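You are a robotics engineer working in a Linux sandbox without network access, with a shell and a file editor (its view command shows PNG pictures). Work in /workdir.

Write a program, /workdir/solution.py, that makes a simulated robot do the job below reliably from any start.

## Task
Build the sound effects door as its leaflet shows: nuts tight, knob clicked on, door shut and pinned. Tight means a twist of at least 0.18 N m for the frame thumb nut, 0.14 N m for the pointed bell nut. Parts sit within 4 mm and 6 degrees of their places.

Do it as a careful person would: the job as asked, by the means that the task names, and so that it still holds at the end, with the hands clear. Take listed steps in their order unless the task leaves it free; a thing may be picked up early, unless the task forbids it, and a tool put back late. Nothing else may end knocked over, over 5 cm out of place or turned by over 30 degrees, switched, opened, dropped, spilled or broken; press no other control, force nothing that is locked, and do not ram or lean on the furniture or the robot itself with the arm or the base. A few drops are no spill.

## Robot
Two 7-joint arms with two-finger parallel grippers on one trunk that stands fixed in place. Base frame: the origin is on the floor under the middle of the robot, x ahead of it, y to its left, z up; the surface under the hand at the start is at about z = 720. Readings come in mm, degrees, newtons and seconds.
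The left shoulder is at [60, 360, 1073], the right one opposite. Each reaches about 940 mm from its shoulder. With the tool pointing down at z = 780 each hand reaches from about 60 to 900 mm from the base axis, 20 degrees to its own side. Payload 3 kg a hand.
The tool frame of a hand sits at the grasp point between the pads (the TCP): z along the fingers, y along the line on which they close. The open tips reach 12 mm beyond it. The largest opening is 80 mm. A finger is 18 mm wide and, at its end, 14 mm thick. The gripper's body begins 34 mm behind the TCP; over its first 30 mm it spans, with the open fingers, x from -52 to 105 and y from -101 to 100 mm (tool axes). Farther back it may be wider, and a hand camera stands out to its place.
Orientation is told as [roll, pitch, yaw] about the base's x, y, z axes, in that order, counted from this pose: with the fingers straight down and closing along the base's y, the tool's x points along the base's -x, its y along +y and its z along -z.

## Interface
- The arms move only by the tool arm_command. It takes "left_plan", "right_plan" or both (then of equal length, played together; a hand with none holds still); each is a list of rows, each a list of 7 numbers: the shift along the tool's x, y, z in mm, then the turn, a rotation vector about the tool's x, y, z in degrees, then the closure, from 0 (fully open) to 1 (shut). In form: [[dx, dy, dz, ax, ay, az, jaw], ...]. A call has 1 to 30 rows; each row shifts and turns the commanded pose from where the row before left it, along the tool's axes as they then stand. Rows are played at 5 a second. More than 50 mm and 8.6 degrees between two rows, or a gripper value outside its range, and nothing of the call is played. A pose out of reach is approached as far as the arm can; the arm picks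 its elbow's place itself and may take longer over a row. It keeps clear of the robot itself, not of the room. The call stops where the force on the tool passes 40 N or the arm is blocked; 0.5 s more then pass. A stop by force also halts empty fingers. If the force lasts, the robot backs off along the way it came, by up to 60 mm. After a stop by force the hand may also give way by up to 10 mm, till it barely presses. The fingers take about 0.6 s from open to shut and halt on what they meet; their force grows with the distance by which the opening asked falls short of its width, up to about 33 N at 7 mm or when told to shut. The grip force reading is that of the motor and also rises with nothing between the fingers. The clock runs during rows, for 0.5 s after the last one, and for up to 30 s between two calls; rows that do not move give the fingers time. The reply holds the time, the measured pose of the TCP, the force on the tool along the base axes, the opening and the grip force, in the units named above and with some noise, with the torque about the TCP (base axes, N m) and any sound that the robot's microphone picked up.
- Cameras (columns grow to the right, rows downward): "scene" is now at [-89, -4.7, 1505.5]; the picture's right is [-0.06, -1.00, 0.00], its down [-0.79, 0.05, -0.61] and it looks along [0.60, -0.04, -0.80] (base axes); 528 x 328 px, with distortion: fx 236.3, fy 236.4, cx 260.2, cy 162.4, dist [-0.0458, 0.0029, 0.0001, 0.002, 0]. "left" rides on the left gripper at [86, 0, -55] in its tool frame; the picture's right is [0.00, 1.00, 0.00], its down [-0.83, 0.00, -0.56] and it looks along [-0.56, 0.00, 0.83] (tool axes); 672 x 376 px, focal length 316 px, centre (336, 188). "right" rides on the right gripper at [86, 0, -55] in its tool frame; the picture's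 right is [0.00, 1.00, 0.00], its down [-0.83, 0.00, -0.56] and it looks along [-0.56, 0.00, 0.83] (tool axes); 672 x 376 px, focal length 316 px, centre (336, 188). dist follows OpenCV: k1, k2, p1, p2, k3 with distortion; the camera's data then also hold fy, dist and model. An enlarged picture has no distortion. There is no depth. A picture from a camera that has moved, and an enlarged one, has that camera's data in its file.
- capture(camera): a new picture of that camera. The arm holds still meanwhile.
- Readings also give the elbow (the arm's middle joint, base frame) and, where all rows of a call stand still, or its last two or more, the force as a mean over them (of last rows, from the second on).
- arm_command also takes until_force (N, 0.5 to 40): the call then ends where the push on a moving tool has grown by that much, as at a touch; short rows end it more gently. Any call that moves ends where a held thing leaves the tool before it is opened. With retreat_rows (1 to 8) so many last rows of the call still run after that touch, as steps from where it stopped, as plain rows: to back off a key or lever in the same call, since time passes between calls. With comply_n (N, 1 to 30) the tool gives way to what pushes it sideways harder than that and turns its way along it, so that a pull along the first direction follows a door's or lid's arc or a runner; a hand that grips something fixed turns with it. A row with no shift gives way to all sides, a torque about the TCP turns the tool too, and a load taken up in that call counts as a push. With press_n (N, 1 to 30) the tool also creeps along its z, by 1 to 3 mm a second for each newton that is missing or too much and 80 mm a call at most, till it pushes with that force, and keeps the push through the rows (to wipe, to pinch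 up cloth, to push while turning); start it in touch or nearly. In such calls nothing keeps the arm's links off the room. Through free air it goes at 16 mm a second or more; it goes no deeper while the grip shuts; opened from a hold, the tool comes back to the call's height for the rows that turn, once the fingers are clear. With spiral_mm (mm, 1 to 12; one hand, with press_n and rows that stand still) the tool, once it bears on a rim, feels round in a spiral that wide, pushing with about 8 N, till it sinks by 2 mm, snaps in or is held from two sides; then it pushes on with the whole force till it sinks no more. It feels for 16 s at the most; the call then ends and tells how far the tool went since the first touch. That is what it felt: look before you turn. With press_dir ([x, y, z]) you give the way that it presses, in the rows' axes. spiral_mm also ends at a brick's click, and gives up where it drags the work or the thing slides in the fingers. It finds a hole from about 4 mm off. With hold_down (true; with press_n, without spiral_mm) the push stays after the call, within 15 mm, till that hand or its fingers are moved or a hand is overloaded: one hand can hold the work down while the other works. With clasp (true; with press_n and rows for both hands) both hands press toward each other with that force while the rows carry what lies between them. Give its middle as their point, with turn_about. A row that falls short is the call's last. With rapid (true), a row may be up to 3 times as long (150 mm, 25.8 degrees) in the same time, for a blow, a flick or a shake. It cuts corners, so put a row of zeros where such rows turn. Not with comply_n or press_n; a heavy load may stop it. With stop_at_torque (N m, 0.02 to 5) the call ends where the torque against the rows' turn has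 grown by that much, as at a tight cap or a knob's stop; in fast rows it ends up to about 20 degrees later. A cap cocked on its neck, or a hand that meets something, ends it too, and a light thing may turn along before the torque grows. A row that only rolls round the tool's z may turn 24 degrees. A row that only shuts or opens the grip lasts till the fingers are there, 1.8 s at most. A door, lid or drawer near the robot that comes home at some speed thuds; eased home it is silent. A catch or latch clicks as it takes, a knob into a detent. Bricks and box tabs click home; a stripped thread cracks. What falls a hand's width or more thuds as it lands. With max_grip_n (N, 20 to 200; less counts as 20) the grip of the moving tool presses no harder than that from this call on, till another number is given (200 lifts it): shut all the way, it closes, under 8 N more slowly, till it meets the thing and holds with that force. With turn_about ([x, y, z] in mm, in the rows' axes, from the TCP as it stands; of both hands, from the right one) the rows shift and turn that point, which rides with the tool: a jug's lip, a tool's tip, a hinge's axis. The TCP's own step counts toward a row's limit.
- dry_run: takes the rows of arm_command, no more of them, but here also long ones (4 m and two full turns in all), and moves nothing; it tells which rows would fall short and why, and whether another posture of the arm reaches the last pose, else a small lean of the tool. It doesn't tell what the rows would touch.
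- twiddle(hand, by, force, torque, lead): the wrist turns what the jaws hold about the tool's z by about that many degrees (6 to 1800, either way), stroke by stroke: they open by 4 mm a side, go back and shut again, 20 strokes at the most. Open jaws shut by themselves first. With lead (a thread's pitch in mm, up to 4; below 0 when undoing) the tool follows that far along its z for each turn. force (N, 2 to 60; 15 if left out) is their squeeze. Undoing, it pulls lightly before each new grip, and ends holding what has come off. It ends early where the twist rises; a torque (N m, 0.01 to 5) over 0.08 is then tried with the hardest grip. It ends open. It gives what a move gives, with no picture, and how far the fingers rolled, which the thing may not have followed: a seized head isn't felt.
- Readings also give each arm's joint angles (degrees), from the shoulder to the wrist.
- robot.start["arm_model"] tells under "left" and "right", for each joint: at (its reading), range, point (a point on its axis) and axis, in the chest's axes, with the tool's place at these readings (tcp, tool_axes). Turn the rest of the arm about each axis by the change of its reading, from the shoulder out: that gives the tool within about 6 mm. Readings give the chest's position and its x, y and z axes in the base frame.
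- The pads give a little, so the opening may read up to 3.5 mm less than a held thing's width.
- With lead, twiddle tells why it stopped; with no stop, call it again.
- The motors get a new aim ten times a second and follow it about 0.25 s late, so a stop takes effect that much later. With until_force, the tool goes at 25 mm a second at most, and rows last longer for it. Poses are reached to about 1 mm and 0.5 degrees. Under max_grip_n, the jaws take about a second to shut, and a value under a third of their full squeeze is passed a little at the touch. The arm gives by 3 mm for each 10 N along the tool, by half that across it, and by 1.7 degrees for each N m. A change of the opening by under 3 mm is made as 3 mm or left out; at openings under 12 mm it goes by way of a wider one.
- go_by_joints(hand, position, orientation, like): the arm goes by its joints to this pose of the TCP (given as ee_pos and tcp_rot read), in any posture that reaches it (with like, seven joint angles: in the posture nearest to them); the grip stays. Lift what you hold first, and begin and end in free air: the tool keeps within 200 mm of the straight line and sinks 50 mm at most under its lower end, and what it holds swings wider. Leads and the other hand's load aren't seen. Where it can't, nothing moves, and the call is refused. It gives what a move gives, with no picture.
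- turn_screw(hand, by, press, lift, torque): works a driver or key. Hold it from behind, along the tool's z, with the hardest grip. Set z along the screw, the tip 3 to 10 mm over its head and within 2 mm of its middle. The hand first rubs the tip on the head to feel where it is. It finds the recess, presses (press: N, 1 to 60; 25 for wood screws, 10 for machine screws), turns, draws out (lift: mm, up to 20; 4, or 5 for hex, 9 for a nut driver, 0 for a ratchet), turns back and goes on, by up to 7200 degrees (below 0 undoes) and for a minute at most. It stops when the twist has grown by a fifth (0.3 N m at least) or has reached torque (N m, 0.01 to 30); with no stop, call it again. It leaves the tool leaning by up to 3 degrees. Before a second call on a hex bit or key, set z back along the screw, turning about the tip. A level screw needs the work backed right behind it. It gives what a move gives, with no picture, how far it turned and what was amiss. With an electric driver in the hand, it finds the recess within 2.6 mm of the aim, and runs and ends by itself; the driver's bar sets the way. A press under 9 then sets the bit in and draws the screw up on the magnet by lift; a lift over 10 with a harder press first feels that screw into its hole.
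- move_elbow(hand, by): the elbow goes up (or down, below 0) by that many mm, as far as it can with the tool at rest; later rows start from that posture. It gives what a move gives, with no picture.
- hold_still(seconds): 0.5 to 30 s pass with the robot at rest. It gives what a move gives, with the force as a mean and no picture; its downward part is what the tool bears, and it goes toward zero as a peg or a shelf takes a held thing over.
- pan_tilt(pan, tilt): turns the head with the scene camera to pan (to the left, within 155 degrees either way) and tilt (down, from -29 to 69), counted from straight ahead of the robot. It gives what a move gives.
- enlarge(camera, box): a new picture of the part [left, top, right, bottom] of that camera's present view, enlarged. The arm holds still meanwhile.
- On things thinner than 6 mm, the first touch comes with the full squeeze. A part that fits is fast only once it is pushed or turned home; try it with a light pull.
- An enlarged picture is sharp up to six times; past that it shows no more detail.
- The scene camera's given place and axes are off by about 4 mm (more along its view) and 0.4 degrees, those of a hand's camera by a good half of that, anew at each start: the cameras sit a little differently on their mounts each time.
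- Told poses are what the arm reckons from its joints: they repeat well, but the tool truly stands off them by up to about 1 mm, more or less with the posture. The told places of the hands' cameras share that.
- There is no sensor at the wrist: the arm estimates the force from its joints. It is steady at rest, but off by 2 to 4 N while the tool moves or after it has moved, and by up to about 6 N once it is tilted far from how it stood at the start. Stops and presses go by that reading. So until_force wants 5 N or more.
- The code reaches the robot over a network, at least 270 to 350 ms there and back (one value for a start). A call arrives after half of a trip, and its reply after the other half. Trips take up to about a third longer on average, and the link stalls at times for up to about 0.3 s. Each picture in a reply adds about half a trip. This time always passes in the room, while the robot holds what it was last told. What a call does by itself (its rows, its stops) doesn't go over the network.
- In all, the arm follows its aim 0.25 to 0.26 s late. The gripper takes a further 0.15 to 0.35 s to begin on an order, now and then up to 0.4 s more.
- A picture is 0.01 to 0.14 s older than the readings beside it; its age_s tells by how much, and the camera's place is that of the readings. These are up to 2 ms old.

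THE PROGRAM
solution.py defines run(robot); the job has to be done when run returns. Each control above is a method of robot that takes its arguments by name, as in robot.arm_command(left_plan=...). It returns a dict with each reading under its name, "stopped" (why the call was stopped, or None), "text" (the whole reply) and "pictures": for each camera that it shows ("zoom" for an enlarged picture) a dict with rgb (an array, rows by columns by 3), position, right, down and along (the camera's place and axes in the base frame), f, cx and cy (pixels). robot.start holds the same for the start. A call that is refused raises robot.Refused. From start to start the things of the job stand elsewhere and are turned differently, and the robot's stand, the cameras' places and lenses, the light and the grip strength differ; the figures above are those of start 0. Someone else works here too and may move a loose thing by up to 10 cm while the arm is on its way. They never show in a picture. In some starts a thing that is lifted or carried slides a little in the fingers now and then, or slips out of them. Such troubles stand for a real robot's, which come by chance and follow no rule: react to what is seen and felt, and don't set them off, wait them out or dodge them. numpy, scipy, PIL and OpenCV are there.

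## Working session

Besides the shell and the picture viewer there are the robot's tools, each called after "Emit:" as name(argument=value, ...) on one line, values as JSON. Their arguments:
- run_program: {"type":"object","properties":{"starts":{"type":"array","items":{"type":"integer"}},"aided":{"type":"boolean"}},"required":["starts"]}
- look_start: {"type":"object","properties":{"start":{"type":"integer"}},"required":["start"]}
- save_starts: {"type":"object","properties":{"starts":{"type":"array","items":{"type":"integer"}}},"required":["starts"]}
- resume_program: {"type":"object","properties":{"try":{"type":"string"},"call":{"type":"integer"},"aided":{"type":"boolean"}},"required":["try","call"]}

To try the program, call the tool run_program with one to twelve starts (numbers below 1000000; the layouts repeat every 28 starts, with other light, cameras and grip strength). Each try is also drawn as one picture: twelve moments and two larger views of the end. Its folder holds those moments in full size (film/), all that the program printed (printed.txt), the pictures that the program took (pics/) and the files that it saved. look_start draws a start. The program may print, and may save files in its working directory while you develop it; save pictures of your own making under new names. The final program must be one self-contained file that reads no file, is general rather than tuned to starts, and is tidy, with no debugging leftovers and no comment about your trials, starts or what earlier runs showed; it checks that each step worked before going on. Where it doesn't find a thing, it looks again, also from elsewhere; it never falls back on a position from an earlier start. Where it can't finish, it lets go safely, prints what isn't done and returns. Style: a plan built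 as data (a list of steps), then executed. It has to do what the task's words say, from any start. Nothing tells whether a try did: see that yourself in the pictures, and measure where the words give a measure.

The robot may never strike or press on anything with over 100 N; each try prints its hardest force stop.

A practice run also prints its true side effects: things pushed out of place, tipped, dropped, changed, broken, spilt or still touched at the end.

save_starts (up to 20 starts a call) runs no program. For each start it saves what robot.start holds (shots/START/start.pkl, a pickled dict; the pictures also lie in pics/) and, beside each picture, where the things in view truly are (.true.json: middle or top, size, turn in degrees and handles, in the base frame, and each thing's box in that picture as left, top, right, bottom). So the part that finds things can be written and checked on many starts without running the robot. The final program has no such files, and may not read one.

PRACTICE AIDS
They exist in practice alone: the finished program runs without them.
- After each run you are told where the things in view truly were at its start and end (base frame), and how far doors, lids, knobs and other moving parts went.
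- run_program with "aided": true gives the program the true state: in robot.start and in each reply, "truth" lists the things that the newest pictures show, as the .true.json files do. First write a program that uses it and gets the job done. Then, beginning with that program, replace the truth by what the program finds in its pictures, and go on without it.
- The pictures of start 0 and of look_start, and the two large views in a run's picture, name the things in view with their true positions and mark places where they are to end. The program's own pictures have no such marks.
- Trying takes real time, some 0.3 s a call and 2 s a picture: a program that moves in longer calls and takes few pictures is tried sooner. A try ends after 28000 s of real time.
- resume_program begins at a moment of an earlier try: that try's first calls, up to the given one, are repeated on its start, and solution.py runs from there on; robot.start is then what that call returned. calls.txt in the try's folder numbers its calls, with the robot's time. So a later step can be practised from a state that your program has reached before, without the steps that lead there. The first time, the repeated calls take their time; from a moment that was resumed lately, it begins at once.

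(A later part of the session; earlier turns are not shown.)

```bash
cd /workdir && cat src/70_cell* src/77_survey*
```

```text
# ---------------------------------------------------------------- the robot and its table

PADS = shift(0, 0, PAD_MIDDLE)
SLIDE_IN_HAND = (0.7, 0.3, 0.7, 0.7, 1.5, 0.7)
LOOSE_ON_TABLE = (6, 6, 0.7, 0.1, 0.1, 5)
FREE = (5, 5, 5, 5, 5, 5)
NEAR, WIDE, WIDEST = (1.5, 1.2, 0.8, 0.8), (5, 2.5, 1.2, 0.8), (12, 8, 5, 2.5, 1.2, 0.8)
SLIDES = (4, -4, 8, -8, 13, -13, 20, -20)
STANCE_ERROR = (1.2, 1.2, 1.2, 0.12, 0.12, 0.12)
NEARLY_SHUT = 2


class Cell:
    """The robot, the things on its table and what is known of where they are."""

    def __init__(self, robot):
        self.robot, self.readings = robot, dict(robot.start)
        self.arms = [Arm(self, side) for side in ("left", "right")]
        self.table, self.scene_lens, self.pan = None, np.eye(4), robot.start["head pan, tilt"][0]
        self.done, self.ajar = [], NEARLY_SHUT
        self.things = {kind: Thing(kind, kind) for kind in SHAPES if kind != "thumb nut"}
        self.things.update({name: Thing(name, "thumb nut") for name in ("first nut", "second nut")})

    def __getitem__(self, name):
        return self.things[name]

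    def call(self, control, **arguments):
        try:
            reply = getattr(self.robot, control)(**arguments)
        except self.robot.Refused as refusal:
            raise Trouble(f"{control} was refused: {refusal}") from None
        self.readings.update(reply)
        reply["stopped"] = reply.get("stopped") or next((key for key in reply if "out of reach" in key), None)
        for arm in self.arms:
            if arm.load:
                self.move(arm.load, arm.pose @ arm.in_hand)
        return reply

    def nudge(self, moves, rows=1):
        """Shifts the aims of both hands at once."""
        plans = {f"{arm.side}_plan": [[*(move @ arm.pose[:3, :3] / rows).tolist(), 0, 0, 0, arm.jaw]] * rows
                 for arm, move in moves.items()}
        return self.call("arm_command", **plans)

    def known(self):
        return [thing for thing in self.things.values() if thing.pose is not None]

    def built(self):
        return [self["plinth"]] + [thing for thing in self.things.values() if thing.fitted_by]

    def companions(self, thing):
        """A thing, and what goes with it where someone moves it."""
        return {"plinth": self.built(), "door": [thing, self["door rest"]]}.get(thing.kind, [thing])

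    def move(self, thing, pose):
        """Takes a thing to be at a pose, with all that is fitted to it."""
        for other in self.built()[1:]:
            if other.fitted_by.host == thing.name:
                self.move(other, pose @ inv(thing.pose) @ other.pose)
        thing.pose = pose

    def loose(self):
        return [thing for thing in self.known() if not thing.fitted_by and not self.holder(thing)]

    def holder(self, thing):
        return next((arm for arm in self.arms if arm.load is thing), None)

    def room(self, solids=(), without=()):
        """The things that no hand holds, and further solids that are given with many poses."""
        points = [thing.points() for thing in self.known() if not self.holder(thing) and thing not in without]
        points += [self.table.clutter] if self.table else []
        return Room(np.vstack(points + [skin(every(solids), 16.0), [[0, 0, 0]]]))

    def robot_solids(self):
        return [solid for arm in self.arms for solid in single(arm.solids(arm.joints, loaded=False))]

    def zoom(self, camera, size, middle, half):
        """The data of an enlargement, whose box is kept within a picture of that size."""
        middle = np.clip(middle, half + 0.01, size - half - 0.01)
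        return self.call("enlarge", camera=camera, box=np.r_[middle - half, middle + half].tolist())["pictures"]["zoom"]

    def enlarge(self, picture, point, across):
        """An enlarged picture that is about so many mm high round a point, if the point is in view."""
        local = apply(inv(picture.eye), point)
        if local[2] < 20 or not picture.shows(picture.pixels(local)):
            return []
        half = picture.size / 2 / np.clip(picture.size[1] * local[2] / (picture.f * across), 1.5, 6)
        data = self.zoom(picture.camera, picture.size, picture.pixels(local) + 0.5, half)
        return [Picture(data, picture.camera, picture.stance, picture.lens, picture.blockers)]

    def park(self):
        for arm in sorted(self.arms, key=lambda arm: -abs(arm.pose[1, 3])):
            arm.park()

    def overview(self, aside=0):
        """One sharp picture of all the table within reach, pieced together from enlargements of the scene."""
        self.park()
        self.call("pan_tilt", pan=self.pan + aside, tilt=48)
        scene, tiles = self.robot.start["pictures"]["scene"], []
        size = np.array(scene["rgb"].shape[1::-1])
        half = size / 2 * scene["f"] / OVERVIEW_FOCUS
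        for sight in map(np.array, itertools.product((0, -0.49, 0.49), (-0.12, 0.17, -0.41))):
            middle = sight * (1 + scene["dist"][0] * (sight @ sight)) * scene["f"] + (scene["cx"], scene["cy"])
            tiles.append(self.zoom("scene", size, middle, half))
        return Picture(stitched(tiles), "scene", told_pose(tiles[0]), self.scene_lens, self.robot_solids())

    def chain(self, thing, chains, camera, doubt=1.0, slid=0):
        """The links of a thing's pose, with the freedoms that it has where it is."""
        if thing not in chains:
            arm, step = self.holder(thing), thing.fitted_by
            if arm:
                slide = np.multiply(SLIDE_IN_HAND, (doubt, 1, doubt, 1, doubt, 1))
                slide += 0 if camera == arm.side else STANCE_ERROR
                chains[thing] = [arm.pose, Unknown(PADS @ turn(Y, slid), slide), inv(PADS) @ arm.in_hand]
            elif step:
                pivot = Unknown(inv(self[step.host].pose) @ thing.pose @ shift(step.pivot), step.play)
                chains[thing] = self.chain(self[step.host], chains, camera) + [pivot, inv(shift(step.pivot))]
            elif thing.rest is None:
                chains[thing] = [Unknown(thing.pose @ shift(thing.centre), FREE), shift(-thing.centre)]
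            else:
                chains[thing] = [Unknown(thing.spot(), LOOSE_ON_TABLE), thing.rest]
        return chains[thing]

    def attempt(self, pictures, things, reaches, slid=0):
        """One fit of things to pictures: the things' chains and the shares of their edges that were found."""
        camera, chains, errors = pictures[0].camera, {}, {id(pictures[0].stance): np.eye(4)}
        views = [(picture, [picture.stance, errors.setdefault(id(picture.stance), Unknown(np.eye(4), STANCE_ERROR)),
                            picture.lens], picture.blockers, []) for picture in pictures]
        items = [(thing.shape, self.chain(thing, chains, camera, reaches[0] / 1.5, slid)) for thing in things]
        others = [solid for thing in self.known() if thing not in things for solid in thing.solids()]
        return chains, np.array(fit(views, items, others, reaches))

    def measure(self, pictures, things, needed=None, least=0.5):
        """Fits things to pictures, in the terms of the first picture's stance.

        Returns the needed things that agree too little with the pictures; if there are any, nothing changes.
        """
        chains, shares = self.attempt(pictures, things, NEAR)
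        wider = [(WIDE, 0, 0.97, shares.size), (WIDEST, 0, 0.6, shares.size)]
        wider += [(WIDE, slid, 0.8, 1) for slid in SLIDES if self.holder(things[0])]
        for reaches, slid, enough, count in wider:
            if shares[:count].min() < enough:
                other_chains, other_shares = self.attempt(pictures, things, reaches, slid)
                if other_shares.sum() > shares.sum() + (0.06 if slid else 0.02):
                    chains, shares = other_chains, other_shares
        unseen = [thing for thing, share in zip(things, shares) if share < least and thing in (needed or things)]
        if not unseen:
            moved = list(things) + (self.built() if self["plinth"] in chains else [])
            for thing, chain in [(thing, self.chain(thing, chains, pictures[0].camera)) for thing in moved]:
                thing.pose = chain_pose(chain)
                if self.holder(thing):
                    self.holder(thing).in_hand = chain_pose(chain[1:])
        return unseen


# ---------------------------------------------------------------- finding the kit

LARGE = ("plinth", "door", "hinge post", "latch post", "lintel")
SMALL = ("first nut", "second nut", "bell nut", "pin", "knob", "dome")
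FAINT, LIKELY, CONFIRMED, SURE = 0.3, 0.5, 0.62, 0.8
LEAN = 8
SCENE_ERROR, MOUNT_ERROR = (4, 4, 5, 0.4, 0.4, 0.4), (3, 3, 5, 0.3, 0.3, 0.3)


def sightings(cell, search, thing, rests, middle, radius, lean=0):
    others = [other for other in cell.known() if other not in cell.companions(thing) and not cell.holder(other)]
    return search.find(thing, rests, middle, radius, others, cell.table, lean)


def relocate(cell, thing, pose, rest):
    cell.move(thing, pose)
    thing.rest = rest
    if rest is None:
        thing.rest_as_it_is()
    elif thing.kind == "door" and np.allclose(rest, LAID_OUT["door"]):
        cell["door rest"].pose = thing.spot()


def hand_view(cell, point, distance, elevation, unlike=()):
    """A picture of a point by the nearest empty hand that can see it, from another side than some others; or None."""
    sides = itertools.product(range(0, 360, 30), (elevation, elevation - 15, elevation - 30))
    eyes = [aim(point, side, lowered, distance) for side, lowered in sides]
    solids = [solid for thing in cell.known() for solid in thing.solids()]
    sights = [(point + 35 * unit(eye[:3, 3] - point))[None] for eye in eyes]
    costs = [1 + eye[2, 2] + 3 * hidden(sight, eye[:3, 3], solids)[0] + CHANCE.uniform(0, 0.2)
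             + sum(3 * (eye[:3, 2] @ picture.eye[:3, 2]) ** 4 for picture in unlike) for eye, sight in zip(eyes, sights)]
    for arm in sorted(cell.arms, key=lambda arm: np.linalg.norm(arm.shoulder - point)):
        posture, _ = viewpoint(cell, arm, eyes, costs, arm.other.berth(arm.other.waiting()))
        if posture is not None and not arm.load:
            arm.other.park()
            arm.set_opening(80)
            arm.travel(posture)
            return arm.capture()
    return None


def views(cell, near):
    """Pictures in which to search, each with a circle: first round a place, then farther and from elsewhere."""
    overview = cell.overview()
    yield overview, near, 220
    yield hand_view(cell, near, 400, 85), near, 300
    yield overview, near, 800
    for aside in (40, -40):
        yield cell.overview(aside), 700 * heading(cell.pan + aside), 500
    places = ground(near, 620, 280)
    for place in sorted(places[cell.table.margin(places) > 0], key=lambda place: np.linalg.norm(place - near)):
        yield hand_view(cell, place, 420, 70), place, 300


def confirm(cell, thing, pose):
    """The score, pose and rest from a close look at a thing that seems to be about there, as it is laid out."""
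    middle = apply(pose, thing.centre)
    with supposing(cell):
        relocate(cell, thing, pose, LAID_OUT[thing.kind])
        picture = hand_view(cell, middle, 190 + thing.size / 2, 65)
    if picture is None:
        return NOT_FOUND
    return sightings(cell, Search(picture), thing, [LAID_OUT[thing.kind]], middle, 25 + thing.size / 5)[0]


def fallen_rests(thing):
    """The ways in which a part may lie on the table or on the plinth, or stand in its holder."""
    raised = [shift(0, 0, PLINTH_HEIGHT) @ rest for rest in RESTS[thing.kind]]
    return RESTS[thing.kind] + raised + ([LAID_OUT["door"]] if thing.kind == "door" else [])


def weigh(cell, thing, pose, rest, pictures, searches):
    """The score, pose and rest that a guess comes to in several pictures; with no rest it is free in all ways."""
    others = [other for other in cell.known() if not (rest is LAID_OUT["door"] and other.kind == "door rest")]
    solids = [solid for other in others for solid in other.solids()]
    with supposing(cell):
        thing.pose, thing.rest = pose if rest is not None else climb(thing, pose, searches, solids), rest
        chains, (share,) = cell.attempt(pictures, [thing], WIDE if rest is not None else (2.5, 1.2, 0.8))
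    pose = chain_pose(chains[thing])
    paint = np.mean([search.paint_scores(thing, pose[None], solids) for search in searches])
    if overlaps(thing, pose, [other for other in others if other.firm], 3) or apply(pose, thing.skin)[:, 2].min() < TABLE_Z - 3:
        return 0.0, pose, rest
    return share * min(1.0, 0.25 + paint) * (1 if rest is not None else 0.92), pose, rest


def examine(cell, thing, pose):
    """The score, pose and rest from two close looks at a thing that seems to be about there, however it lies."""
    pictures, searches, guesses = [], [], []
    for _ in range(2):
        with supposing(cell):
            thing.pose, middle = pose, apply(pose, thing.centre)
            picture = hand_view(cell, middle, 190 + thing.size / 2, 65, [search.picture for search in searches])
        if picture is None:
            break
        searches.append(Search(picture))
        found = sightings(cell, searches[-1], thing, fallen_rests(thing), middle, 45 + thing.size / 5, LEAN)
        guesses += [case for case in distinct(found, thing) if case[0] > FAINT][:8]
        if not guesses:
            return NOT_FOUND
        pose = best_first(guesses)[0][1]
        pictures += [picture] + (cell.enlarge(picture, apply(pose, thing.centre), 80) if thing.kind in ROUND else [])
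    cases = [NOT_FOUND] + [weigh(cell, thing, pose, rest, pictures, searches) for _, pose, rest in guesses]
    if best_first(cases)[0][0] < SURE:
        cases += [weigh(cell, thing, pose, None, pictures, searches) for _, pose, _ in guesses]
    return best_first(cases)[0]


def distinct(sighted, thing):
    """The sightings that are not much like a better one."""
    kept = []
    for case in sighted[:-1]:
        points = apply(case[1], [thing.centre, thing.centre + 30 * Z])
        if not any(rest is case[2] and np.abs(apply(pose, [thing.centre, thing.centre + 30 * Z]) - points).max() < 6
                   for _, pose, rest in kept):
            kept.append(case)
    return kept


def locate(cell, thing, near, fallen):
    """Finds a thing that is not where it was thought to be, beginning near a place.

    The longer nothing better is found, the weaker a sighting will do.
    """
    rests, lean, least, check = (fallen_rests(thing), LEAN, FAINT, examine) if fallen else (
        [LAID_OUT[thing.kind]], 0, LIKELY, confirm)
    tried, best = [np.full(3, np.inf)], NOT_FOUND
    for count, (picture, middle, radius) in enumerate(views(cell, near * (1, 1, 0) + TABLE_Z * Z)):
        found = sightings(cell, Search(picture), thing, rests, middle, radius, lean) if picture else []
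        enough, most = max(0.76 - 0.03 * count, LIKELY + 0.05), len(tried) + 2
        for pose in (pose for score, pose, _ in found if score > least):
            if best[0] < enough and len(tried) < most and np.linalg.norm(tried - apply(pose, thing.centre), axis=1).min() > 30:
                tried.append(apply(pose, thing.centre))
                best = best_first([best, check(cell, thing, pose)])[0]
        if best[0] >= enough:
            relocate(cell, thing, *best[1:])
            return cell.table.clear_round(thing.points())
    raise Trouble(f"the {thing.name} is not found")


def follow_moves(cell, overview):
    """Follows the loose things that the head now sees in another place than before."""
    search = Search(overview)
    for thing in cell.loose():
        if thing.name in LARGE[1:] + SMALL + ("pin block",):
            found = sightings(cell, search, thing, [thing.rest], thing.middle(), 130)
            unmoved = [score for score, pose, _ in found[:-1] if np.linalg.norm(apply(pose, thing.centre) - thing.middle()) < 8]
            if found[0][0] > max(unmoved + [CONFIRMED]) + 0.12:
                relocate(cell, thing, *found[0][1:])


def mount_from_fingers(pictures):
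    """The share of the open fingers' edges that the best fit finds, and how the camera sits according to it."""
    guesses, cases = itertools.product(range(-6, 7, 2), range(-6, 7, 2), range(-12, 13, 3)), []
    for guess in sorted(guesses, key=lambda guess: np.linalg.norm(np.divide(guess, MOUNT_ERROR[:3]))):
        mount = Unknown(np.eye(4), MOUNT_ERROR)
        mount.pose = shift(guess)
        views = [(picture, [LENS, mount], [], []) for picture in pictures]
        cases.append((fit(views, [(open_fingers(), [np.eye(4)])], reaches=(2.5, 1.2, 0.7))[0], mount))
        if cases[-1][0] > 0.96:
            break
    return best_first(cases)[0]


def calibrate(cell, arm):
    """Finds how a hand's camera sits on its mount, from the hand's fingers and two views of the plinth."""
    plinth, pictures = cell["plinth"], []
    arm.other.park()
    arm.set_opening(80)
    for _ in range(2):
        eyes = [aim(plinth.pose[:3, 3], side, 60, 260) for side in range(0, 360, 30)]
        costs = [sum(8 * max(eye[:2, 2] @ earlier.eye[:2, 2], 0) for earlier in pictures) + CHANCE.uniform(0, 0.5)
                 for eye in eyes]
        posture, _ = viewpoint(cell, arm, eyes, costs, arm.other.berth())
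        if posture is None:
            raise Trouble(f"the {arm.side} hand cannot see the plinth")
        arm.travel(posture)
        pictures.append(arm.capture())
    fingers = [closer for side in (46, -46) for closer in cell.enlarge(pictures[-1], apply(arm.pose, (0, side, 3)), 30)]
    finger_share, mount = mount_from_fingers(fingers)
    item = plinth.shape, cell.chain(plinth, {}, arm.side)
    stances = [[picture.stance, Unknown(np.eye(4), np.divide(STANCE_ERROR, 2)), LENS] for picture in pictures]
    plinth_share, = fit([(picture, stance + [mount.pose], picture.blockers, []) for picture, stance in zip(pictures, stances)],
                        [item], reaches=(8, 4, 2))
    if finger_share < SURE or plinth_share < CONFIRMED:
        raise Trouble(f"the {arm.side} camera's view does not agree with its place")
    fit([(picture, stance + [mount], picture.blockers, [item]) for picture, stance in zip(pictures, stances)]
        + [(picture, [LENS, mount], [], [(open_fingers(), [np.eye(4)])]) for picture in fingers], [], reaches=(2, 1.2, 0.7))
    arm.lens, plinth.pose = LENS @ mount.pose, chain_pose(item[1])


def trim_scene_camera(cell, picture, plinth_spread):
    """Finds how the scene camera sits on its mount, and measures the things on the table anew."""
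    things, error = cell.loose(), Unknown(np.eye(4), SCENE_ERROR)
    error.pose = picture.lens
    spreads = [plinth_spread if thing is cell["plinth"] else 12 for thing in things]
    chains = [[Unknown(thing.spot(), (spread, spread, 0.3, 0.1, 0.1, spread / 4)), thing.rest]
              for thing, spread in zip(things, spreads)]
    items = [(thing.shape, chain) for thing, chain in zip(things, chains)]
    fit([(picture, [picture.stance, error], picture.blockers, [])], items, reaches=(8, 4, 2, 1.2))
    for thing, chain in zip(things, chains):
        thing.pose = chain_pose(chain)
    cell.scene_lens = picture.lens = error.pose
    picture.eye = picture.stance @ picture.lens


def survey(cell):
    """Finds everything that the head sees, and returns the parts that a hand should look at."""
    search = Search(cell.overview())
    cell.table, doubtful = Table(search), []
    for thing in cell.known():
        thing.lose()
    for name in LARGE + ("leaflet", "pin block") + SMALL:
        thing, plinth = cell[name], cell["plinth"].pose
        middle = search.middle if plinth is None else plinth[:3, 3]
        score, thing.pose, _ = sightings(cell, search, thing, [thing.rest], middle, 480)[0]
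        if name in SMALL or name in LARGE and score < SURE:
            doubtful.append(thing)
        if score < LIKELY - 0.05:
            thing.pose = None
        elif name in LARGE:
            trim_scene_camera(cell, search.picture, 12)
        if name == "lintel" and cell["door"].pose is not None:
            cell["door rest"].pose = cell["door"].spot()
    return doubtful


def find_kit(cell):
    """Finds all parts, and how the three cameras sit."""
    doubtful = survey(cell)
    for thing in [cell["plinth"]] + [thing for thing in doubtful if thing is not cell["plinth"]]:
        score, thing.pose, _ = NOT_FOUND if thing.pose is None else confirm(cell, thing, thing.pose)
        if score < CONFIRMED:
            thing.pose = None
            locate(cell, thing, 600 * heading(cell.pan), fallen=False)
        relocate(cell, thing, thing.pose, thing.rest)
        if thing is cell["plinth"]:
            for arm in sorted(cell.arms, key=lambda arm: np.linalg.norm(arm.pose[:3, 3] - thing.pose[:3, 3])):
                calibrate(cell, arm)
    search = Search(cell.overview())
    trim_scene_camera(cell, search.picture, 0.5)
    cell.table.note_clutter(search, [solid for thing in cell.known() for solid in thing.solids()])
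```

```bash
cd /workdir && cat src/80_skills* src/85_actions*
```

```text
# ---------------------------------------------------------------- handling parts


def look_at(cell, arm, part, least=0.5):
    """Measures a part with a hand's camera, and tells whether it is where it was thought to be."""
    picture = arm.capture()
    closer = cell.enlarge(picture, part.middle(), 80) if part.kind in ROUND else []
    return not cell.measure([picture] + closer, [part], least=least)


def close_on(arm, part, grip, spin=np.eye(4)):
    tool = part.pose @ spin @ grip.tool
    stopped = any(arm.line(goal, 4, until_force=7)["stopped"] for goal in (tool @ shift(0, 0, -25), tool))
    if not stopped:
        arm.set_opening(0)
    if stopped or not grip.width - 5 < arm.opening < grip.width + 2:
        grip.cost += 1
        let_go(arm, grip)
        raise Trouble(f"the {arm.side} hand has not got the {part.name}")
    arm.load, arm.grip, arm.in_hand = part, grip, inv(grip.tool)


def let_go(arm, grip):
    arm.load = None
    arm.set_opening(grip.opening)
    arm.glide(arm.pose @ shift(0, 0, -STAND_OFF), 10)


def check_hold(cell, arm):
    if not look_at(cell, arm, arm.load):
        raise Trouble(f"the {arm.load.name} is not seen in the {arm.side} hand")


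def check_place(cell, arm, part):
    if not look_at(cell, arm, part, 0.4 if part.faint else 0.72):
        part.lose()
        raise Trouble(f"the {part.name} is not where it was")


def pick_up(cell, part, stand):
    arm = stand.arm
    arm.other.park()
    arm.set_opening(stand.grip.opening)
    arm.travel(stand.postures[0])
    part.spin(stand.symmetry)
    check_place(cell, arm, part)
    close_on(arm, part, stand.grip)
    arm.glide(shift(0, 0, LIFT) @ arm.pose, 8)
    check_hold(cell, arm)


def hand_over(cell, part, giver, taker, postures):
    giving, taking, spin = postures
    taker.arm.park()
    giver.arm.travel(giving[1])
    check_hold(cell, giver.arm)
    taker.arm.set_opening(taker.grip.opening)
    taker.arm.travel(taking[0])
    if not look_at(cell, taker.arm, part):
        raise Trouble(f"the {taker.arm.side} hand does not see the {part.name}")
    close_on(taker.arm, part, taker.grip, spin)
    let_go(giver.arm, giver.grip)
    part.spin(spin)
    giver.arm.park()
    check_hold(cell, taker.arm)


def fetch(cell, part, way):
    """Brings a part into the last hand of a way, and returns that stand."""
    if not cell.holder(part):
        pick_up(cell, part, way.stands[0])
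    for giver, taker, postures in zip(way.stands, way.stands[1:], way.meetings):
        hand_over(cell, part, giver, taker, postures)
    return way.stands[-1]


def set_down(cell, part, stand, spot, rest):
    """Lowers a held part till it meets the table, and lets it go."""
    arm, pose = stand.arm, spot @ rest @ stand.symmetry
    arm.other.park()
    arm.travel(stand.postures[2])
    height = 8 if look_at(cell, arm, part) else 30
    arm.glide(shift(0, 0, height) @ pose @ inv(arm.in_hand))
    if not arm.line(shift(0, 0, -height) @ pose @ inv(arm.in_hand), 1.5, until_force=5)["stopped"]:
        raise Trouble(f"the {part.name} meets no table")
    part.pose, part.rest = pose, rest @ stand.symmetry
    let_go(arm, stand.grip)
    check_place(cell, arm, part)


def move_to_better_spot(cell, step, cost_as_it_lies=np.inf):
    """Tells whether a better spot for the step's part was found."""
    part, found = cell[step.part], way_to_better_spot(cell, step, cost_as_it_lies)
    if found:
        way, spot, rest = found
        set_down(cell, part, fetch(cell, part, way), spot, rest)
    return bool(found)


def sweep_clear(cell, part):
    """Pushes a part that no hand can grip towards open ground; it has to be found anew afterwards."""
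    found = best_sweep(cell, part)
    if not found:
        raise Trouble(f"no hand reaches the {part.name}")
    arm, postures = found
    above, behind, pushed, away = arm.tool(postures)
    arm.other.park()
    arm.set_opening(0)
    arm.travel(postures[0])
    if not arm.line(behind, 4, until_force=7)["stopped"]:
        arm.line(pushed, 4, until_force=8)
    moved = (arm.pose[:3, 3] - behind[:3, 3]) * (1, 1, 0)
    arm.glide(shift(away[:3, 3] - pushed[:3, 3]) @ arm.pose, 8)
    part.pose = shift(moved) @ part.pose
    arm.park()
    part.lose()


def put_away(cell, arm):
    """Sets a hand's load down on a free spot: lying if the hand can lay it, or else as it hangs."""
    part = arm.load
    for rest in RESTS[part.kind] + [resting(part.kind, part.pose[2, :3])]:
        for spot in free_spots(cell, part, rest)[:20]:
            for stand in picks(cell, part, spot @ rest, [arm.grip]):
                if stand.arm is arm:
                    return set_down(cell, part, stand, spot, rest)
    raise Trouble(f"no free spot is found for the {part.name}")


# ---------------------------------------------------------------- fitting parts


class Fitting:
    """The work on one step, once a hand holds its part."""

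    def __init__(self, cell, step, stand):
        self.cell, self.step, self.stand, self.planned_seat = cell, step, stand, step.seat(cell)
        self.arm, self.part = stand.arm, cell[step.part]

    def tool(self, height, aside=(0, 0, 0), spin=0):
        """The tool's pose with the part so high over its seat."""
        over = shift(np.add(aside, height * Z)) @ turn(Z, spin)
        return self.step.seat(self.cell) @ over @ self.stand.symmetry @ inv(self.arm.in_hand)

    def height(self):
        return apply(inv(self.step.seat(self.cell)), self.part.pose[:3, 3])[2]

    def pictures(self, arm, closely=True):
        picture = arm.capture()
        marks = apply(self.part.pose, self.step.marks) if closely else ()
        return [picture] + [closer for mark in marks for closer in self.cell.enlarge(picture, mark, 75)]

    def measure(self, pictures):
        """Measures the part and all that is built."""
        things = [self.part] + [thing for thing in self.cell.built() if thing is not self.part]
        unseen = self.cell.measure(pictures, things, needed=[self.part, self.cell[self.step.host]])
        if unseen:
            raise Trouble(f"the {unseen[0].name} is not where it should be")

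    def look(self, closely=True):
        self.measure(self.pictures(self.arm, closely) + self.pictures(self.arm.other, closely))

    def hover(self, posts):
        """Brings the part to just over its place and measures it there."""
        watcher = self.arm.other
        watcher.park()
        self.arm.travel(self.stand.postures[0])
        watcher.travel(posts[-1])
        self.look(closely=False)
        self.arm.glide(self.tool(self.step.depth + HOVER, self.step.lead_in))
        self.arm.glide(self.tool(self.step.depth + HOVER), 8)
        pictures = self.pictures(self.arm)
        for posture in posts[::-1]:
            watcher.travel(posture)
            pictures += self.pictures(watcher)
        self.measure(pictures)

    def enter(self, down_to, force):
        self.arm.glide(self.tool(self.step.depth + 3), 3)
        return self.arm.line(self.tool(down_to), 2, until_force=force)

    def release(self):
        self.part.fitted_by = self.step
        let_go(self.arm, self.stand.grip)

    def lower(self):
        """Lets a part down into its place, and wiggles it if it binds on the way."""
        self.enter(-2.5, 12)
        if 2.5 < self.height() < self.step.depth - 2:
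            heights = np.arange(self.height(), -2.5, -1.0)
            self.arm.play([self.tool(height, spin=0.7 * np.sin(k * np.pi / 3)) for k, height in enumerate(heights)],
                          until_force=24)
        if self.height() > 2.5:
            raise Trouble(f"the {self.part.name} does not go in")
        self.release()
        self.part.pose = self.step.seat(self.cell) @ self.stand.symmetry

    def hang(self):
        self.enter(-2, 12)
        if self.height() > 2.5:
            raise Trouble("the door does not go onto its pintles")
        self.arm.line(door_seat(self.cell, self.cell.ajar - NEARLY_SHUT) @ inv(self.arm.in_hand), 2)
        self.release()

    def click(self):
        """Squeezes the knob home between its hand and the other hand's fingertips behind the door."""
        worker, backer, seat, postures = self.arm, self.arm.other, self.step.seat(self.cell), self.stand.backing
        push, moved = -seat[:3, 2], seat @ inv(self.planned_seat)
        backer.set_opening(0)
        backer.travel(postures[0])
        backer.glide(shift(-8.5 * push) @ moved @ backer.tool(postures[1]), 5)
        self.enter(2, 8)
        if self.height() > 5:
            raise Trouble("the knob does not go onto its spindle")
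        aims, before = {arm: arm.pose[:3, 3] for arm in (worker, backer)}, worker.reading("ft_force")
        moves, heard = {worker: 1.2 * push, backer: -1.0 * push}, None
        while not heard and (before - worker.reading("ft_force")) @ push < 34 and self.height() > -10:
            heard = self.cell.nudge(moves).get("heard")
            aims = {arm: aims[arm] + moves[arm] for arm in aims}
        self.cell.nudge({arm: ((arm.pose[:3, 3] - aims[arm]) @ push + 3 * (arm is backer)) * push for arm in aims}, 3)
        backer.glide(backer.tool(postures[0]))
        if not heard:
            raise Trouble("the knob does not click")
        self.part.fast = True
        self.release()

    def bolt(self):
        """Sets the pin into the hasp, leads the hasp over the latch and lets the pin drop through both."""
        self.enter(PIN_SHANK - 6.5, 8)
        if self.height() > PIN_SHANK - 4.5:
            raise Trouble("the pin does not go into the hasp")
        self.cell.move(self.cell["door"], door_seat(self.cell, 0))
        latch = apply(self.cell["latch post"].pose, LATCH_EYE)
        aside = apply(inv(self.step.seat(self.cell)), latch) * (1, 1, 0)
        self.arm.line(self.tool(PIN_SHANK - 7.5, aside), 1.5, until_force=8)
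        self.arm.line(self.tool(self.step.drop, aside), 2, until_force=8)
        if self.height() > self.step.drop + 2:
            raise Trouble("the pin does not go into the latch")
        self.release()
        self.part.pose = self.step.seat(self.cell) @ self.stand.symmetry

    def screw(self):
        """Sets a nut on its stud and turns it tight."""
        self.enter(2, 6)
        if self.height() > self.step.depth - 2.5:
            raise Trouble(f"the {self.part.name} does not go onto its stud")
        self.part.fitted_by, self.arm.load = self.step, None
        self.tighten()

    def tighten(self):
        """Takes a nut that stands on its stud anew along the stud's axis and turns it tight."""
        arm, grip = self.arm, self.stand.grip
        arm.set_opening(grip.opening)
        arm.glide(self.step.seat(self.cell) @ shift(0, 0, self.height() + 1) @ self.stand.symmetry @ grip.tool, 4)
        arm.other.park()
        before = arm.pose[2, 3]
        self.part.fast = twiddle_tight(arm, self.step.torque)
        self.part.pose = shift(0, 0, arm.pose[2, 3] - before) @ self.part.pose
        self.release()
        if not self.part.fast:
            raise Trouble(f"the {self.part.name} does not get tight")
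        self.part.pose = self.step.seat(self.cell) @ self.stand.symmetry

    def carry_out(self, posts):
        self.hover(posts)
        try:
            self.step.drive(self)
        except Trouble:
            if self.arm.load:
                self.arm.line(self.tool(self.step.depth + HOVER), 3)
            raise


def twiddle_tight(arm, torque):
    """Turns a nut till its twist is well over the given torque, and tells whether that came about."""
    for margin in (1.4, 1.4, 1.4, 1.4, 1.2):
        reply = arm.cell.call("twiddle", hand=arm.side, by=1080, torque=margin * torque, lead=1.0)
        arm.jaw = 1 - arm.opening / 80
        if reply["stopped"]:
            return "torque asked for" in reply["stopped"]
    return False


# ---------------------------------------------------------------- the actions of the plan


def bring_within_reach(cell, step):
    """Moves a part to a better spot now, if it can, where it could not be fitted well from where it lies."""
    part = cell[step.part]
    with foreseeing(cell, step):
        cost = np.inf if cell.holder(part) else way_to_fit(cell, step).cost
    part.handy = cost < GOOD_ENOUGH or move_to_better_spot(cell, step, cost)
    if cell.holder(part):
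        put_away(cell, cell.holder(part))


def look_over(cell, part):
    """Pictures of a part from wherever a hand sees it well."""
    picture = hand_view(cell, part.middle(), 280, 50)
    if picture is None:
        raise Trouble(f"no hand can see the {part.name}")
    return [picture] + cell.enlarge(picture, part.middle(), 140)


def seen_on_frame(cell, part, pictures, least=0.5):
    things = [part] + [thing for thing in cell.built() if thing is not part]
    return not cell.measure(pictures, things, needed=[part], least=least)


def inspect(cell, step, pictures):
    """Checks that a part sits in its place."""
    part = cell[step.part]
    if not seen_on_frame(cell, part, pictures):
        part.lose()
        raise Trouble(f"the {part.name} is not seen in its place")
    error = inv(step.seat(cell)) @ part.pose
    if np.linalg.norm(apply(error, step.pivot) - step.pivot) > 3 or angle_between(error[:3, 2], Z) > 5:
        part.fast = False
        if not step.torque:
            part.rest_as_it_is()
        raise Trouble(f"the {part.name} is not home")


def found_in_place(cell, step):
    """Whether a part that was lost close to its place is there after all, or on the way in."""
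    part, seat = cell[step.part], step.seat(cell)
    if np.linalg.norm(apply(seat, part.centre) - part.last_seen) > 100 or step.backed and not part.fast:
        return False
    with supposing(cell):
        part.pose = seat
        pictures = look_over(cell, part)
    for height in np.arange(0, step.depth, 5):
        part.pose, part.fitted_by = seat @ shift(0, 0, height), step
        if seen_on_frame(cell, part, pictures, CONFIRMED):
            return True
    part.pose, part.fitted_by = None, None
    return False


def tighten_again(cell, step):
    stand = min(placings(cell, step), key=lambda stand: stand.cost, default=None)
    if not stand:
        raise Trouble(f"no hand reaches the {step.part}")
    fitting = Fitting(cell, step, stand)
    stand.arm.travel(stand.postures[0])
    fitting.measure(fitting.pictures(stand.arm))
    fitting.tighten()


def make_room(cell, part):
    """Moves a neighbour away that keeps the hands from a part, and tells whether that was done."""
    for step in PLAN[len(cell.done):]:
        other = cell[step.part]
        if other is not part and other in cell.loose() and near_to(part.points(), other.points(), 70).any():
            with supposing(cell):
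                other.pose = None
                freed = picks(cell, part, part.pose)
            if freed and persist(cell, move_to_better_spot, step):
                return True
    return False


def fit_part(cell, step):
    part = cell[step.part]
    if part.fitted_by:
        if step.torque and not part.fast:
            tighten_again(cell, step)
        return inspect(cell, step, look_over(cell, part))
    way, posts = watched_way(cell, step)
    if not way and move_to_better_spot(cell, step):
        way, posts = watched_way(cell, step)
    if not way:
        if not cell.holder(part) and not make_room(cell, part):
            sweep_clear(cell, part)
        raise Trouble(f"no way was found to fit the {part.name}")
    fitting = Fitting(cell, step, way.stands[-1])
    fetch(cell, part, way)
    fitting.carry_out(posts)
    inspect(cell, step, fitting.pictures(fitting.arm) + fitting.pictures(fitting.arm.other, not step.torque))
    fitting.arm.other.park()


def door_ajar(cell):
    return -azimuth((inv(cell["hinge post"].pose) @ cell["door"].pose)[:2, 0])


def shut_door(cell, step):
    """Takes an open door by its top and swings it to."""
    door = cell["door"]
    if door_ajar(cell) < NEARLY_SHUT + 2:
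        return
    stand = min(swings(cell, door_ajar(cell)), key=lambda stand: stand.cost, default=None)
    if not stand:
        raise Trouble("no hand can shut the door")
    arm = stand.arm
    arm.other.park()
    arm.set_opening(stand.grip.opening)
    arm.travel(stand.postures[0])
    if cell.measure([arm.capture()], cell.built(), needed=[door]):
        raise Trouble("the door is not where it was")
    close_on(arm, door, stand.grip)
    start, ajar = arm.pose, door_ajar(cell)
    try:
        arm.expect_free(arm.play([door_seat(cell, angle) @ inv(door_seat(cell, ajar)) @ start
                                  for angle in np.linspace(ajar, 0.5, int(ajar / 2) + 2)[1:]]))
    finally:
        let_go(arm, stand.grip)
    if cell.measure([arm.capture()], cell.built(), needed=[door]) or door_ajar(cell) > NEARLY_SHUT + 2:
        raise Trouble("the door is not shut")
```

```bash
cd /workdir && cat src/90_plan* src/95_run* src/45_fit* src/40_picture*
```

```text
# ---------------------------------------------------------------- the plan


@dataclass(eq=False)
class Step:
    """One step of the leaflet. A part that is fitted goes in along its own -z."""
    title: str
    part: str
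    host: str                       # what it is fitted to
    seat: object                    # its pose at the end of the step, as a function of the cell
    depth: float = 0                # how far it goes in from the first contact
    marks: tuple = ((0, 0, 0),)     # its points that make that contact
    drive: object = Fitting.lower   # how it is taken home
    action: object = fit_part
    tilt: float = 120               # how far the tool may lean from the part's axis
    lead_in: tuple = (0, 0, 35)     # from where it comes to hover over its seat
    backed: float = 0               # how far behind its seat the other hand takes the push
    torque: float = 0               # the twist (N m) from which it is tight
    drop: float = 0                 # how far short of its seat it may be let go
    pivot: tuple = (0, 0, 0)        # round which point it has play once it is in
    play: tuple = (0.5, 0.5, 1.5, 1, 1, 0.01)


def on(host, pose):
    return lambda cell: cell[host].pose @ pose


def door_seat(cell, ajar=NEARLY_SHUT):
    return cell["hinge post"].pose @ shift(PINTLE) @ turn(Z, -ajar) @ shift(-KNUCKLE)


def lintel_seat(cell):
    left, right = (apply(cell[post].pose, POST_HEIGHT * Z) for post in ("hinge post", "latch post"))
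    return shift((left + right) / 2) @ turn(Z, azimuth(right - left))


def post_step(post, x):
    return Step(f"stand the {post} in its socket", post, "plinth", on("plinth", shift(x, SOCKET_Y, 0)),
                TENON_LENGTH, ((0, 0, -TENON_LENGTH),), play=(0.3, 0.3, 1.5, 0.7, 0.7, 1))


def nut_step(nut, post):
    return Step(f"tighten a thumb nut on the {post}", nut, post, on(post, shift(0, 0, POST_HEIGHT + LINTEL_HEIGHT)),
                STUD_TOP - POST_HEIGHT - LINTEL_HEIGHT, drive=Fitting.screw, tilt=NUT_LEAN, torque=0.18)


HINGED = {"pivot": KNUCKLE, "play": (0.4, 0.4, 1.5, 0.4, 0.4, 4)}
PLAN = [
    post_step("hinge post", -SOCKET_X),
    post_step("latch post", SOCKET_X),
    Step("hang the door", "door", "hinge post", lambda cell: door_seat(cell, cell.ajar),
         20.2, (KNUCKLE, KNUCKLE + HINGE_SPACING * Z), Fitting.hang, lead_in=(0, -50, 0), **HINGED),
    Step("click the knob on", "knob", "door", on("door", SPINDLE), 9.3, drive=Fitting.click, tilt=60, backed=DOOR_BACK),
    Step("shut the door", "door", "hinge post", door_seat, drive=None, action=shut_door, **HINGED),
    Step("pin the door", "pin", "door", on("door", shift(HASP_EYE - PIN_SHANK * Z)), PIN_SHANK, drive=Fitting.bolt,
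         tilt=90, lead_in=(0, 0, 20), drop=9, pivot=(0, 0, PIN_SHANK), play=(0.5, 0.5, 1.5, 3, 3, 0.01)),
    Step("lay the lintel on the posts", "lintel", "plinth", lintel_seat, STUD_TOP - POST_HEIGHT,
         ((-SOCKET_X, 0, 0), (SOCKET_X, 0, 0)), tilt=20, play=(1, 1, 1.5, 0.5, 0.5, 0.5)),
    nut_step("first nut", "hinge post"),
    nut_step("second nut", "latch post"),
    Step("put the dome on", "dome", "lintel", on("lintel", shift(0, 0, DOME_SEAT)), BELL_STUD_TOP - DOME_SEAT, tilt=45),
    Step("tighten the bell nut", "bell nut", "lintel", on("lintel", shift(0, 0, DOME_SEAT + DOME_HEIGHT)),
         BELL_STUD_TOP - DOME_SEAT - DOME_HEIGHT, drive=Fitting.screw, tilt=NUT_LEAN, torque=0.14),
]


# ---------------------------------------------------------------- carrying out the plan

TRIES = 8


def feel_hands(cell):
    """Notes what has slipped out of a hand."""
    for arm in cell.arms:
        if arm.load:
            arm.play([arm.pose] * 5)
            if arm.opening < 1.5:
                arm.load.lose()
                arm.load = None


def look_round(cell, part):
    """Finds the parts anew that a fallen one has knocked aside."""
    for other in cell.loose():
        if other is not part and not other.firm and near_to(part.points(), other.points(), 25).any():
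            if cell.measure(look_over(cell, other), [other], least=CONFIRMED):
                other.lose()
                locate(cell, other, other.last_seen, fallen=True)


def recover(cell, step, afresh):
    """Takes the hands away after trouble, and finds the frame, the step's part and what has moved."""
    feel_hands(cell)
    part, plinth = cell[step.part], cell["plinth"]
    for arm in cell.arms:
        if arm.load and (afresh or arm.load is not part or not look_at(cell, arm, part)):
            put_away(cell, arm)
    overview = cell.overview()
    if cell.measure([overview], cell.built(), needed=[plinth]):
        locate(cell, plinth, plinth.middle(), fallen=False)
    follow_moves(cell, overview)
    for thing in cell.loose():
        thing.handy = False
    if part.pose is None and not found_in_place(cell, step):
        locate(cell, part, part.last_seen, fallen=True)
        part.faint = np.linalg.norm(part.middle() - part.last_seen) < 8
        look_round(cell, part)


def persist(cell, action, step):
    for attempt in range(TRIES):
        try:
            if attempt or cell[step.part].pose is None:
                recover(cell, step, afresh=attempt % 3 == 0)
            return action(cell, step)
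        except Trouble as trouble:
            print(f"Trouble with the step '{step.title}': {trouble}.")
    raise Trouble(f"the step '{step.title}' is given up")


def prepare(cell):
    for _ in range(3):
        try:
            find_kit(cell)
            return choose_ajar(cell)
        except Trouble as trouble:
            print(f"Trouble with finding the kit: {trouble}.")
    raise Trouble("the kit is not found")


def stand_down(cell):
    """Sets down what is still held and takes the hands away."""
    for _ in range(TRIES):
        try:
            feel_hands(cell)
            for arm in cell.arms:
                if arm.load:
                    put_away(cell, arm)
            return cell.park()
        except Trouble as trouble:
            print(f"Trouble with clearing the hands: {trouble}.")


def run(robot):
    cell = Cell(robot)
    try:
        prepare(cell)
        for step in PLAN:
            for coming in 2 * PLAN[len(cell.done):]:
                if coming.drive and not cell[coming.part].handy:
                    persist(cell, bring_within_reach, coming)
            persist(cell, step.action, step)
            cell.done.append(step)
    except Trouble as trouble:
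        print(f"Stopping: {trouble}.")
    stand_down(cell)
    left = [step.title for step in PLAN[len(cell.done):]]
    print(f"Not done: {'; '.join(left)}." if left else "The door is built, shut and pinned.")

# ---------------------------------------------------------------- fitting shapes to pictures


class Unknown:
    """A pose to be refined, with the spread (mm, degrees, own axes) of its first guess."""

    def __init__(self, pose, spread):
        self.guess, self.pose = pose, pose
        self.stiffness = np.diag(1 / np.square(np.maximum(spread, 1e-3)))
        self.error = np.array(spread, float)


def chain_pose(chain):
    """The product of a list of poses and unknown poses."""
    pose = np.eye(4)
    for link in chain:
        pose = pose @ getattr(link, "pose", link)
    return pose


def chain_slopes(chain, points, directions):
    """How far each unknown's twist moves the points along the directions."""
    pose = np.eye(4)
    for link in chain:
        pose = pose @ getattr(link, "pose", link)
        if isinstance(link, Unknown):
            arm, along = apply(inv(pose), points), directions @ pose[:3, :3]
            yield link, np.c_[along, np.radians(np.cross(arm, along))]


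class Match:
    """The visible edges of one shape in one picture, and the colour steps found near them."""

    def __init__(self, picture, eye_chain, shape, chain, solids, reach_mm):
        self.picture, self.eye_chain, self.chain = picture, eye_chain, chain
        eye, pose = chain_pose(eye_chain), chain_pose(chain)
        points, tangents, weights = shape.contour(apply(inv(pose), eye[:3, 3]))
        local = apply(inv(eye) @ pose, points)
        keep = np.flatnonzero((local[:, 2] > 20) & picture.shows(picture.pixels(local), 5))
        self.mm = np.median(local[keep, 2]) / picture.f if len(keep) else 1.0
        stride = max(1, int(3 * self.mm / Shape.PITCH), len(keep) // 700)
        keep = keep[::stride]
        keep = keep[~hidden(apply(pose, points[keep]), eye[:3, 3], solids)]
        self.points, self.weights, self.runs = points[keep], weights[keep], np.abs(tangents[keep]).argmax(axis=1)
        if len(keep):
            self.origins = picture.pixels(local[keep])
            ahead = picture.pixels(apply(inv(eye) @ pose, self.points + 0.1 * tangents[keep]))
            self.normals = unit(ahead - self.origins)[:, ::-1] * (1, -1)
            self.reach = float(np.clip(reach_mm / self.mm, 2.5, 48))
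            self.offsets, strengths = picture.edges_near(self.origins, self.normals, self.reach)
            self.trust = strengths ** 2 / (strengths ** 2 + 25) * (strengths > 2.5)
            self.trust *= np.sqrt(strengths / np.maximum(strengths[:, :1], 1e-6))

    def misses(self):
        """How far (pixels) each found step lies from where its edge is now expected."""
        local = apply(inv(chain_pose(self.eye_chain)) @ chain_pose(self.chain), self.points)
        moved = dot(self.picture.pixels(local) - self.origins, self.normals)
        return self.offsets - moved[:, None], local

    def equations(self, narrowing):
        misses, local = self.misses()
        width = max(self.reach * narrowing, 0.8, 0.12 / self.mm)
        fits = self.trust / (1 + (misses / width) ** 2) ** 2
        pick = np.argmax(fits, axis=1)[:, None]
        miss, weight = np.take_along_axis(misses, pick, 1)[:, 0], np.take_along_axis(fits, pick, 1)[:, 0]
        eye, pose = chain_pose(self.eye_chain), chain_pose(self.chain)
        per_mm = np.c_[self.normals, -dot(self.normals, local[:, :2]) / local[:, 2]] * self.picture.f / local[:, 2:]
        points, directions = apply(pose, self.points), per_mm @ eye[:3, :3].T
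        slopes = [*chain_slopes(self.chain, points, directions),
                  *chain_slopes(self.eye_chain, points, -directions)]
        noise = 0.4 + 0.15 / self.mm
        return slopes, miss, weight * self.weights * min(1.0, 150 / len(miss)) / noise ** 2

    def biases(self):
        """The errors (pixels) that all samples share: small shifts of the outline, and its swelling."""
        outward = self.origins - self.origins.mean(axis=0)
        swell = dot(outward, self.normals) / max(np.sqrt(dot(outward, outward).mean()), 1.0)
        return np.c_[0.08 * self.normals, 0.25 * swell] / self.mm

    def agreement(self):
        """For the edges along each of the shape's axes, the weight of those found where expected, and of all."""
        close = np.abs(self.misses()[0]) < max(1.0, 0.35 / self.mm)
        found = np.any(close & (self.trust > 0.3), axis=1)
        return np.array([np.bincount(self.runs, weights, 3) for weights in (self.weights * found, self.weights)])


def share_found(matches):
    """The share of a shape's edges that were found; many edges that run one way don't outweigh the others."""
    found, expected = sum((match.agreement() for match in matches), np.zeros((2, 3)))
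    fair = 1 / np.maximum(expected, 25)
    return found @ fair / max(expected @ fair, 0.4)


def fit(views, items, blockers=(), reaches=(5, 2.5, 1.2, 0.8)):
    """Refines all unknown poses so that the shapes' edges lie on the pictures' edges.

    views holds (picture, chain of its camera, solids that hide things in it alone, own items),
    items holds (shape, chain). Returns for each item the share of its edges that were found.
    """
    chains = [v[1] for v in views] + [c for v in views for _, c in v[3]] + [c for _, c in items]
    unknowns = list({id(u): u for chain in chains for u in chain if isinstance(u, Unknown)}.values())
    column = {id(u): slice(6 * i, 6 * i + 6) for i, u in enumerate(unknowns)}
    for reach in reaches:
        solids = list(blockers) + [s for shape, chain in items for s in shape.placed(chain_pose(chain))]
        matches = [(i, Match(picture, eye_chain, shape, chain, solids + extra, reach))
                   for picture, eye_chain, extra, own in views
                   for i, (shape, chain) in enumerate(list(items) + list(own))]
        matches = [(i, match) for i, match in matches if len(match.points)]
        for narrowing in (0.8, 0.5, 0.35, 0.25, 0.2, 0.2):
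            normal, pull = np.zeros((6 * len(unknowns),) * 2), np.zeros(6 * len(unknowns))
            for u in unknowns:
                normal[column[id(u)], column[id(u)]] = u.stiffness
                pull[column[id(u)]] = -u.stiffness @ twist(inv(u.guess) @ u.pose)
            for _, match in matches:
                slopes, miss, weight = match.equations(narrowing)
                rows = np.zeros((len(miss), len(pull)))
                for u, slope in slopes:
                    rows[:, column[id(u)]] += slope
                biases = match.biases()
                shared = biases.T * weight
                weighted = rows.T * weight - (shared @ rows).T @ np.linalg.solve(np.eye(3) + shared @ biases, shared)
                normal += weighted @ rows
                pull += weighted @ miss
            step = np.linalg.solve(normal, pull)
            for u in unknowns:
                u.pose = u.pose @ from_twist(step[column[id(u)]])
    errors = np.sqrt(np.diag(np.linalg.inv(normal)))
    for u in unknowns:
        u.error = errors[column[id(u)]]
    return [share_found([match for j, match in matches if j == i]) for i in range(len(items))]


# ---------------------------------------------------------------- pictures

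OVERVIEW_FOCUS = 1000.0


def told_pose(data):
    axes = Rotation.from_matrix(np.array([data["right"], data["down"], data["along"]]).T)
    return frame(axes.as_matrix(), data["position"])


def stitched(tiles):
    """The data of one picture that is pieced together from overlapping enlargements, each with its own exposure."""
    whole, centre = np.zeros((900, 1500, 3), np.float32), np.array([750, 570])
    for tile in tiles:
        scale = OVERVIEW_FOCUS / tile["f"]
        warp = np.c_[np.eye(2) * scale, centre - 0.5 - np.array([tile["cx"] - 0.5, tile["cy"] - 0.5]) * scale]
        piece = cv2.warpAffine(tile["rgb"], warp, (1500, 900), flags=cv2.INTER_CUBIC) + np.float32(0.1)
        inside = cv2.warpAffine(np.ones(tile["rgb"].shape[:2], np.uint8), warp, (1500, 900))
        inside = cv2.erode(inside, np.ones((7, 7))) > 0
        shared = inside & (whole[..., 1] > 0)
        gain = np.median(whole[shared] / np.maximum(piece[shared], 1)) if shared.any() else 1
        whole[inside & ~shared] = piece[inside & ~shared] * gain
    return {"rgb": np.clip(whole, 0, 255), "f": OVERVIEW_FOCUS, "cx": centre[0], "cy": centre[1]}


class Picture:
    """A picture without distortion.

    Its camera sits at lens on a carrier (a tool, or the head) that stood at stance;
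    blockers are the solids of the robot at that moment.
    """

    def __init__(self, data, camera, stance, lens, blockers):
        self.camera, self.stance, self.lens, self.blockers = camera, stance, lens, blockers
        self.rgb, self.eye = data["rgb"], stance @ lens
        self.f, self.centre = data["f"], np.array([data["cx"], data["cy"]]) - 0.5
        self.size = np.array(self.rgb.shape[1::-1])
        self._smooth = {}

    def project(self, points):
        return self.pixels(apply(inv(self.eye), points))

    def pixels(self, local):
        return local[..., :2] / np.maximum(local[..., 2:], 1.0) * self.f + self.centre

    def shows(self, pixels, border=0):
        return np.all((pixels >= border) & (pixels <= self.size - 1 - border), axis=-1)

    def smooth(self, sigma):
        if sigma not in self._smooth:
            lifted = np.sqrt(self.rgb.astype(np.float32) + 12) * 22
            self._smooth[sigma] = cv2.GaussianBlur(lifted, (0, 0), sigma)
        return self._smooth[sigma]

    def edges_near(self, pixels, normals, reach):
        """Offsets and strengths of the strongest colour steps along each normal."""
        step = max(0.5, reach / 16)
        image = self.smooth(0.7 if step < 1 else 1.4)
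        offsets = np.arange(-reach - 2 * step, reach + 2.1 * step, step)
        tangents = normals[:, ::-1] * (1, -1)
        profile = 0
        for slide in (-1.5, 0, 1.5):
            at = (pixels + slide * tangents)[:, None] + offsets[None, :, None] * normals[:, None]
            profile = profile + cv2.remap(image, at.astype(np.float32), None, cv2.INTER_CUBIC,
                                          borderMode=cv2.BORDER_REPLICATE) / 3
        slope = np.linalg.norm(profile[:, 2:] - profile[:, :-2], axis=2) / (2 * min(step, 1.0))
        before, middle, after = slope[:, :-2], slope[:, 1:-1], slope[:, 2:]
        strength = np.where((middle >= before) & (middle > after), middle, 0)
        between = 0.5 * (after - before) / np.maximum(2 * middle - before - after, 1e-6)
        best = np.argsort(-strength, axis=1)[:, :4]
        found = offsets[2:-2] + step * np.clip(between, -0.5, 0.5)
        return np.take_along_axis(found, best, 1), np.take_along_axis(strength, best, 1)
```

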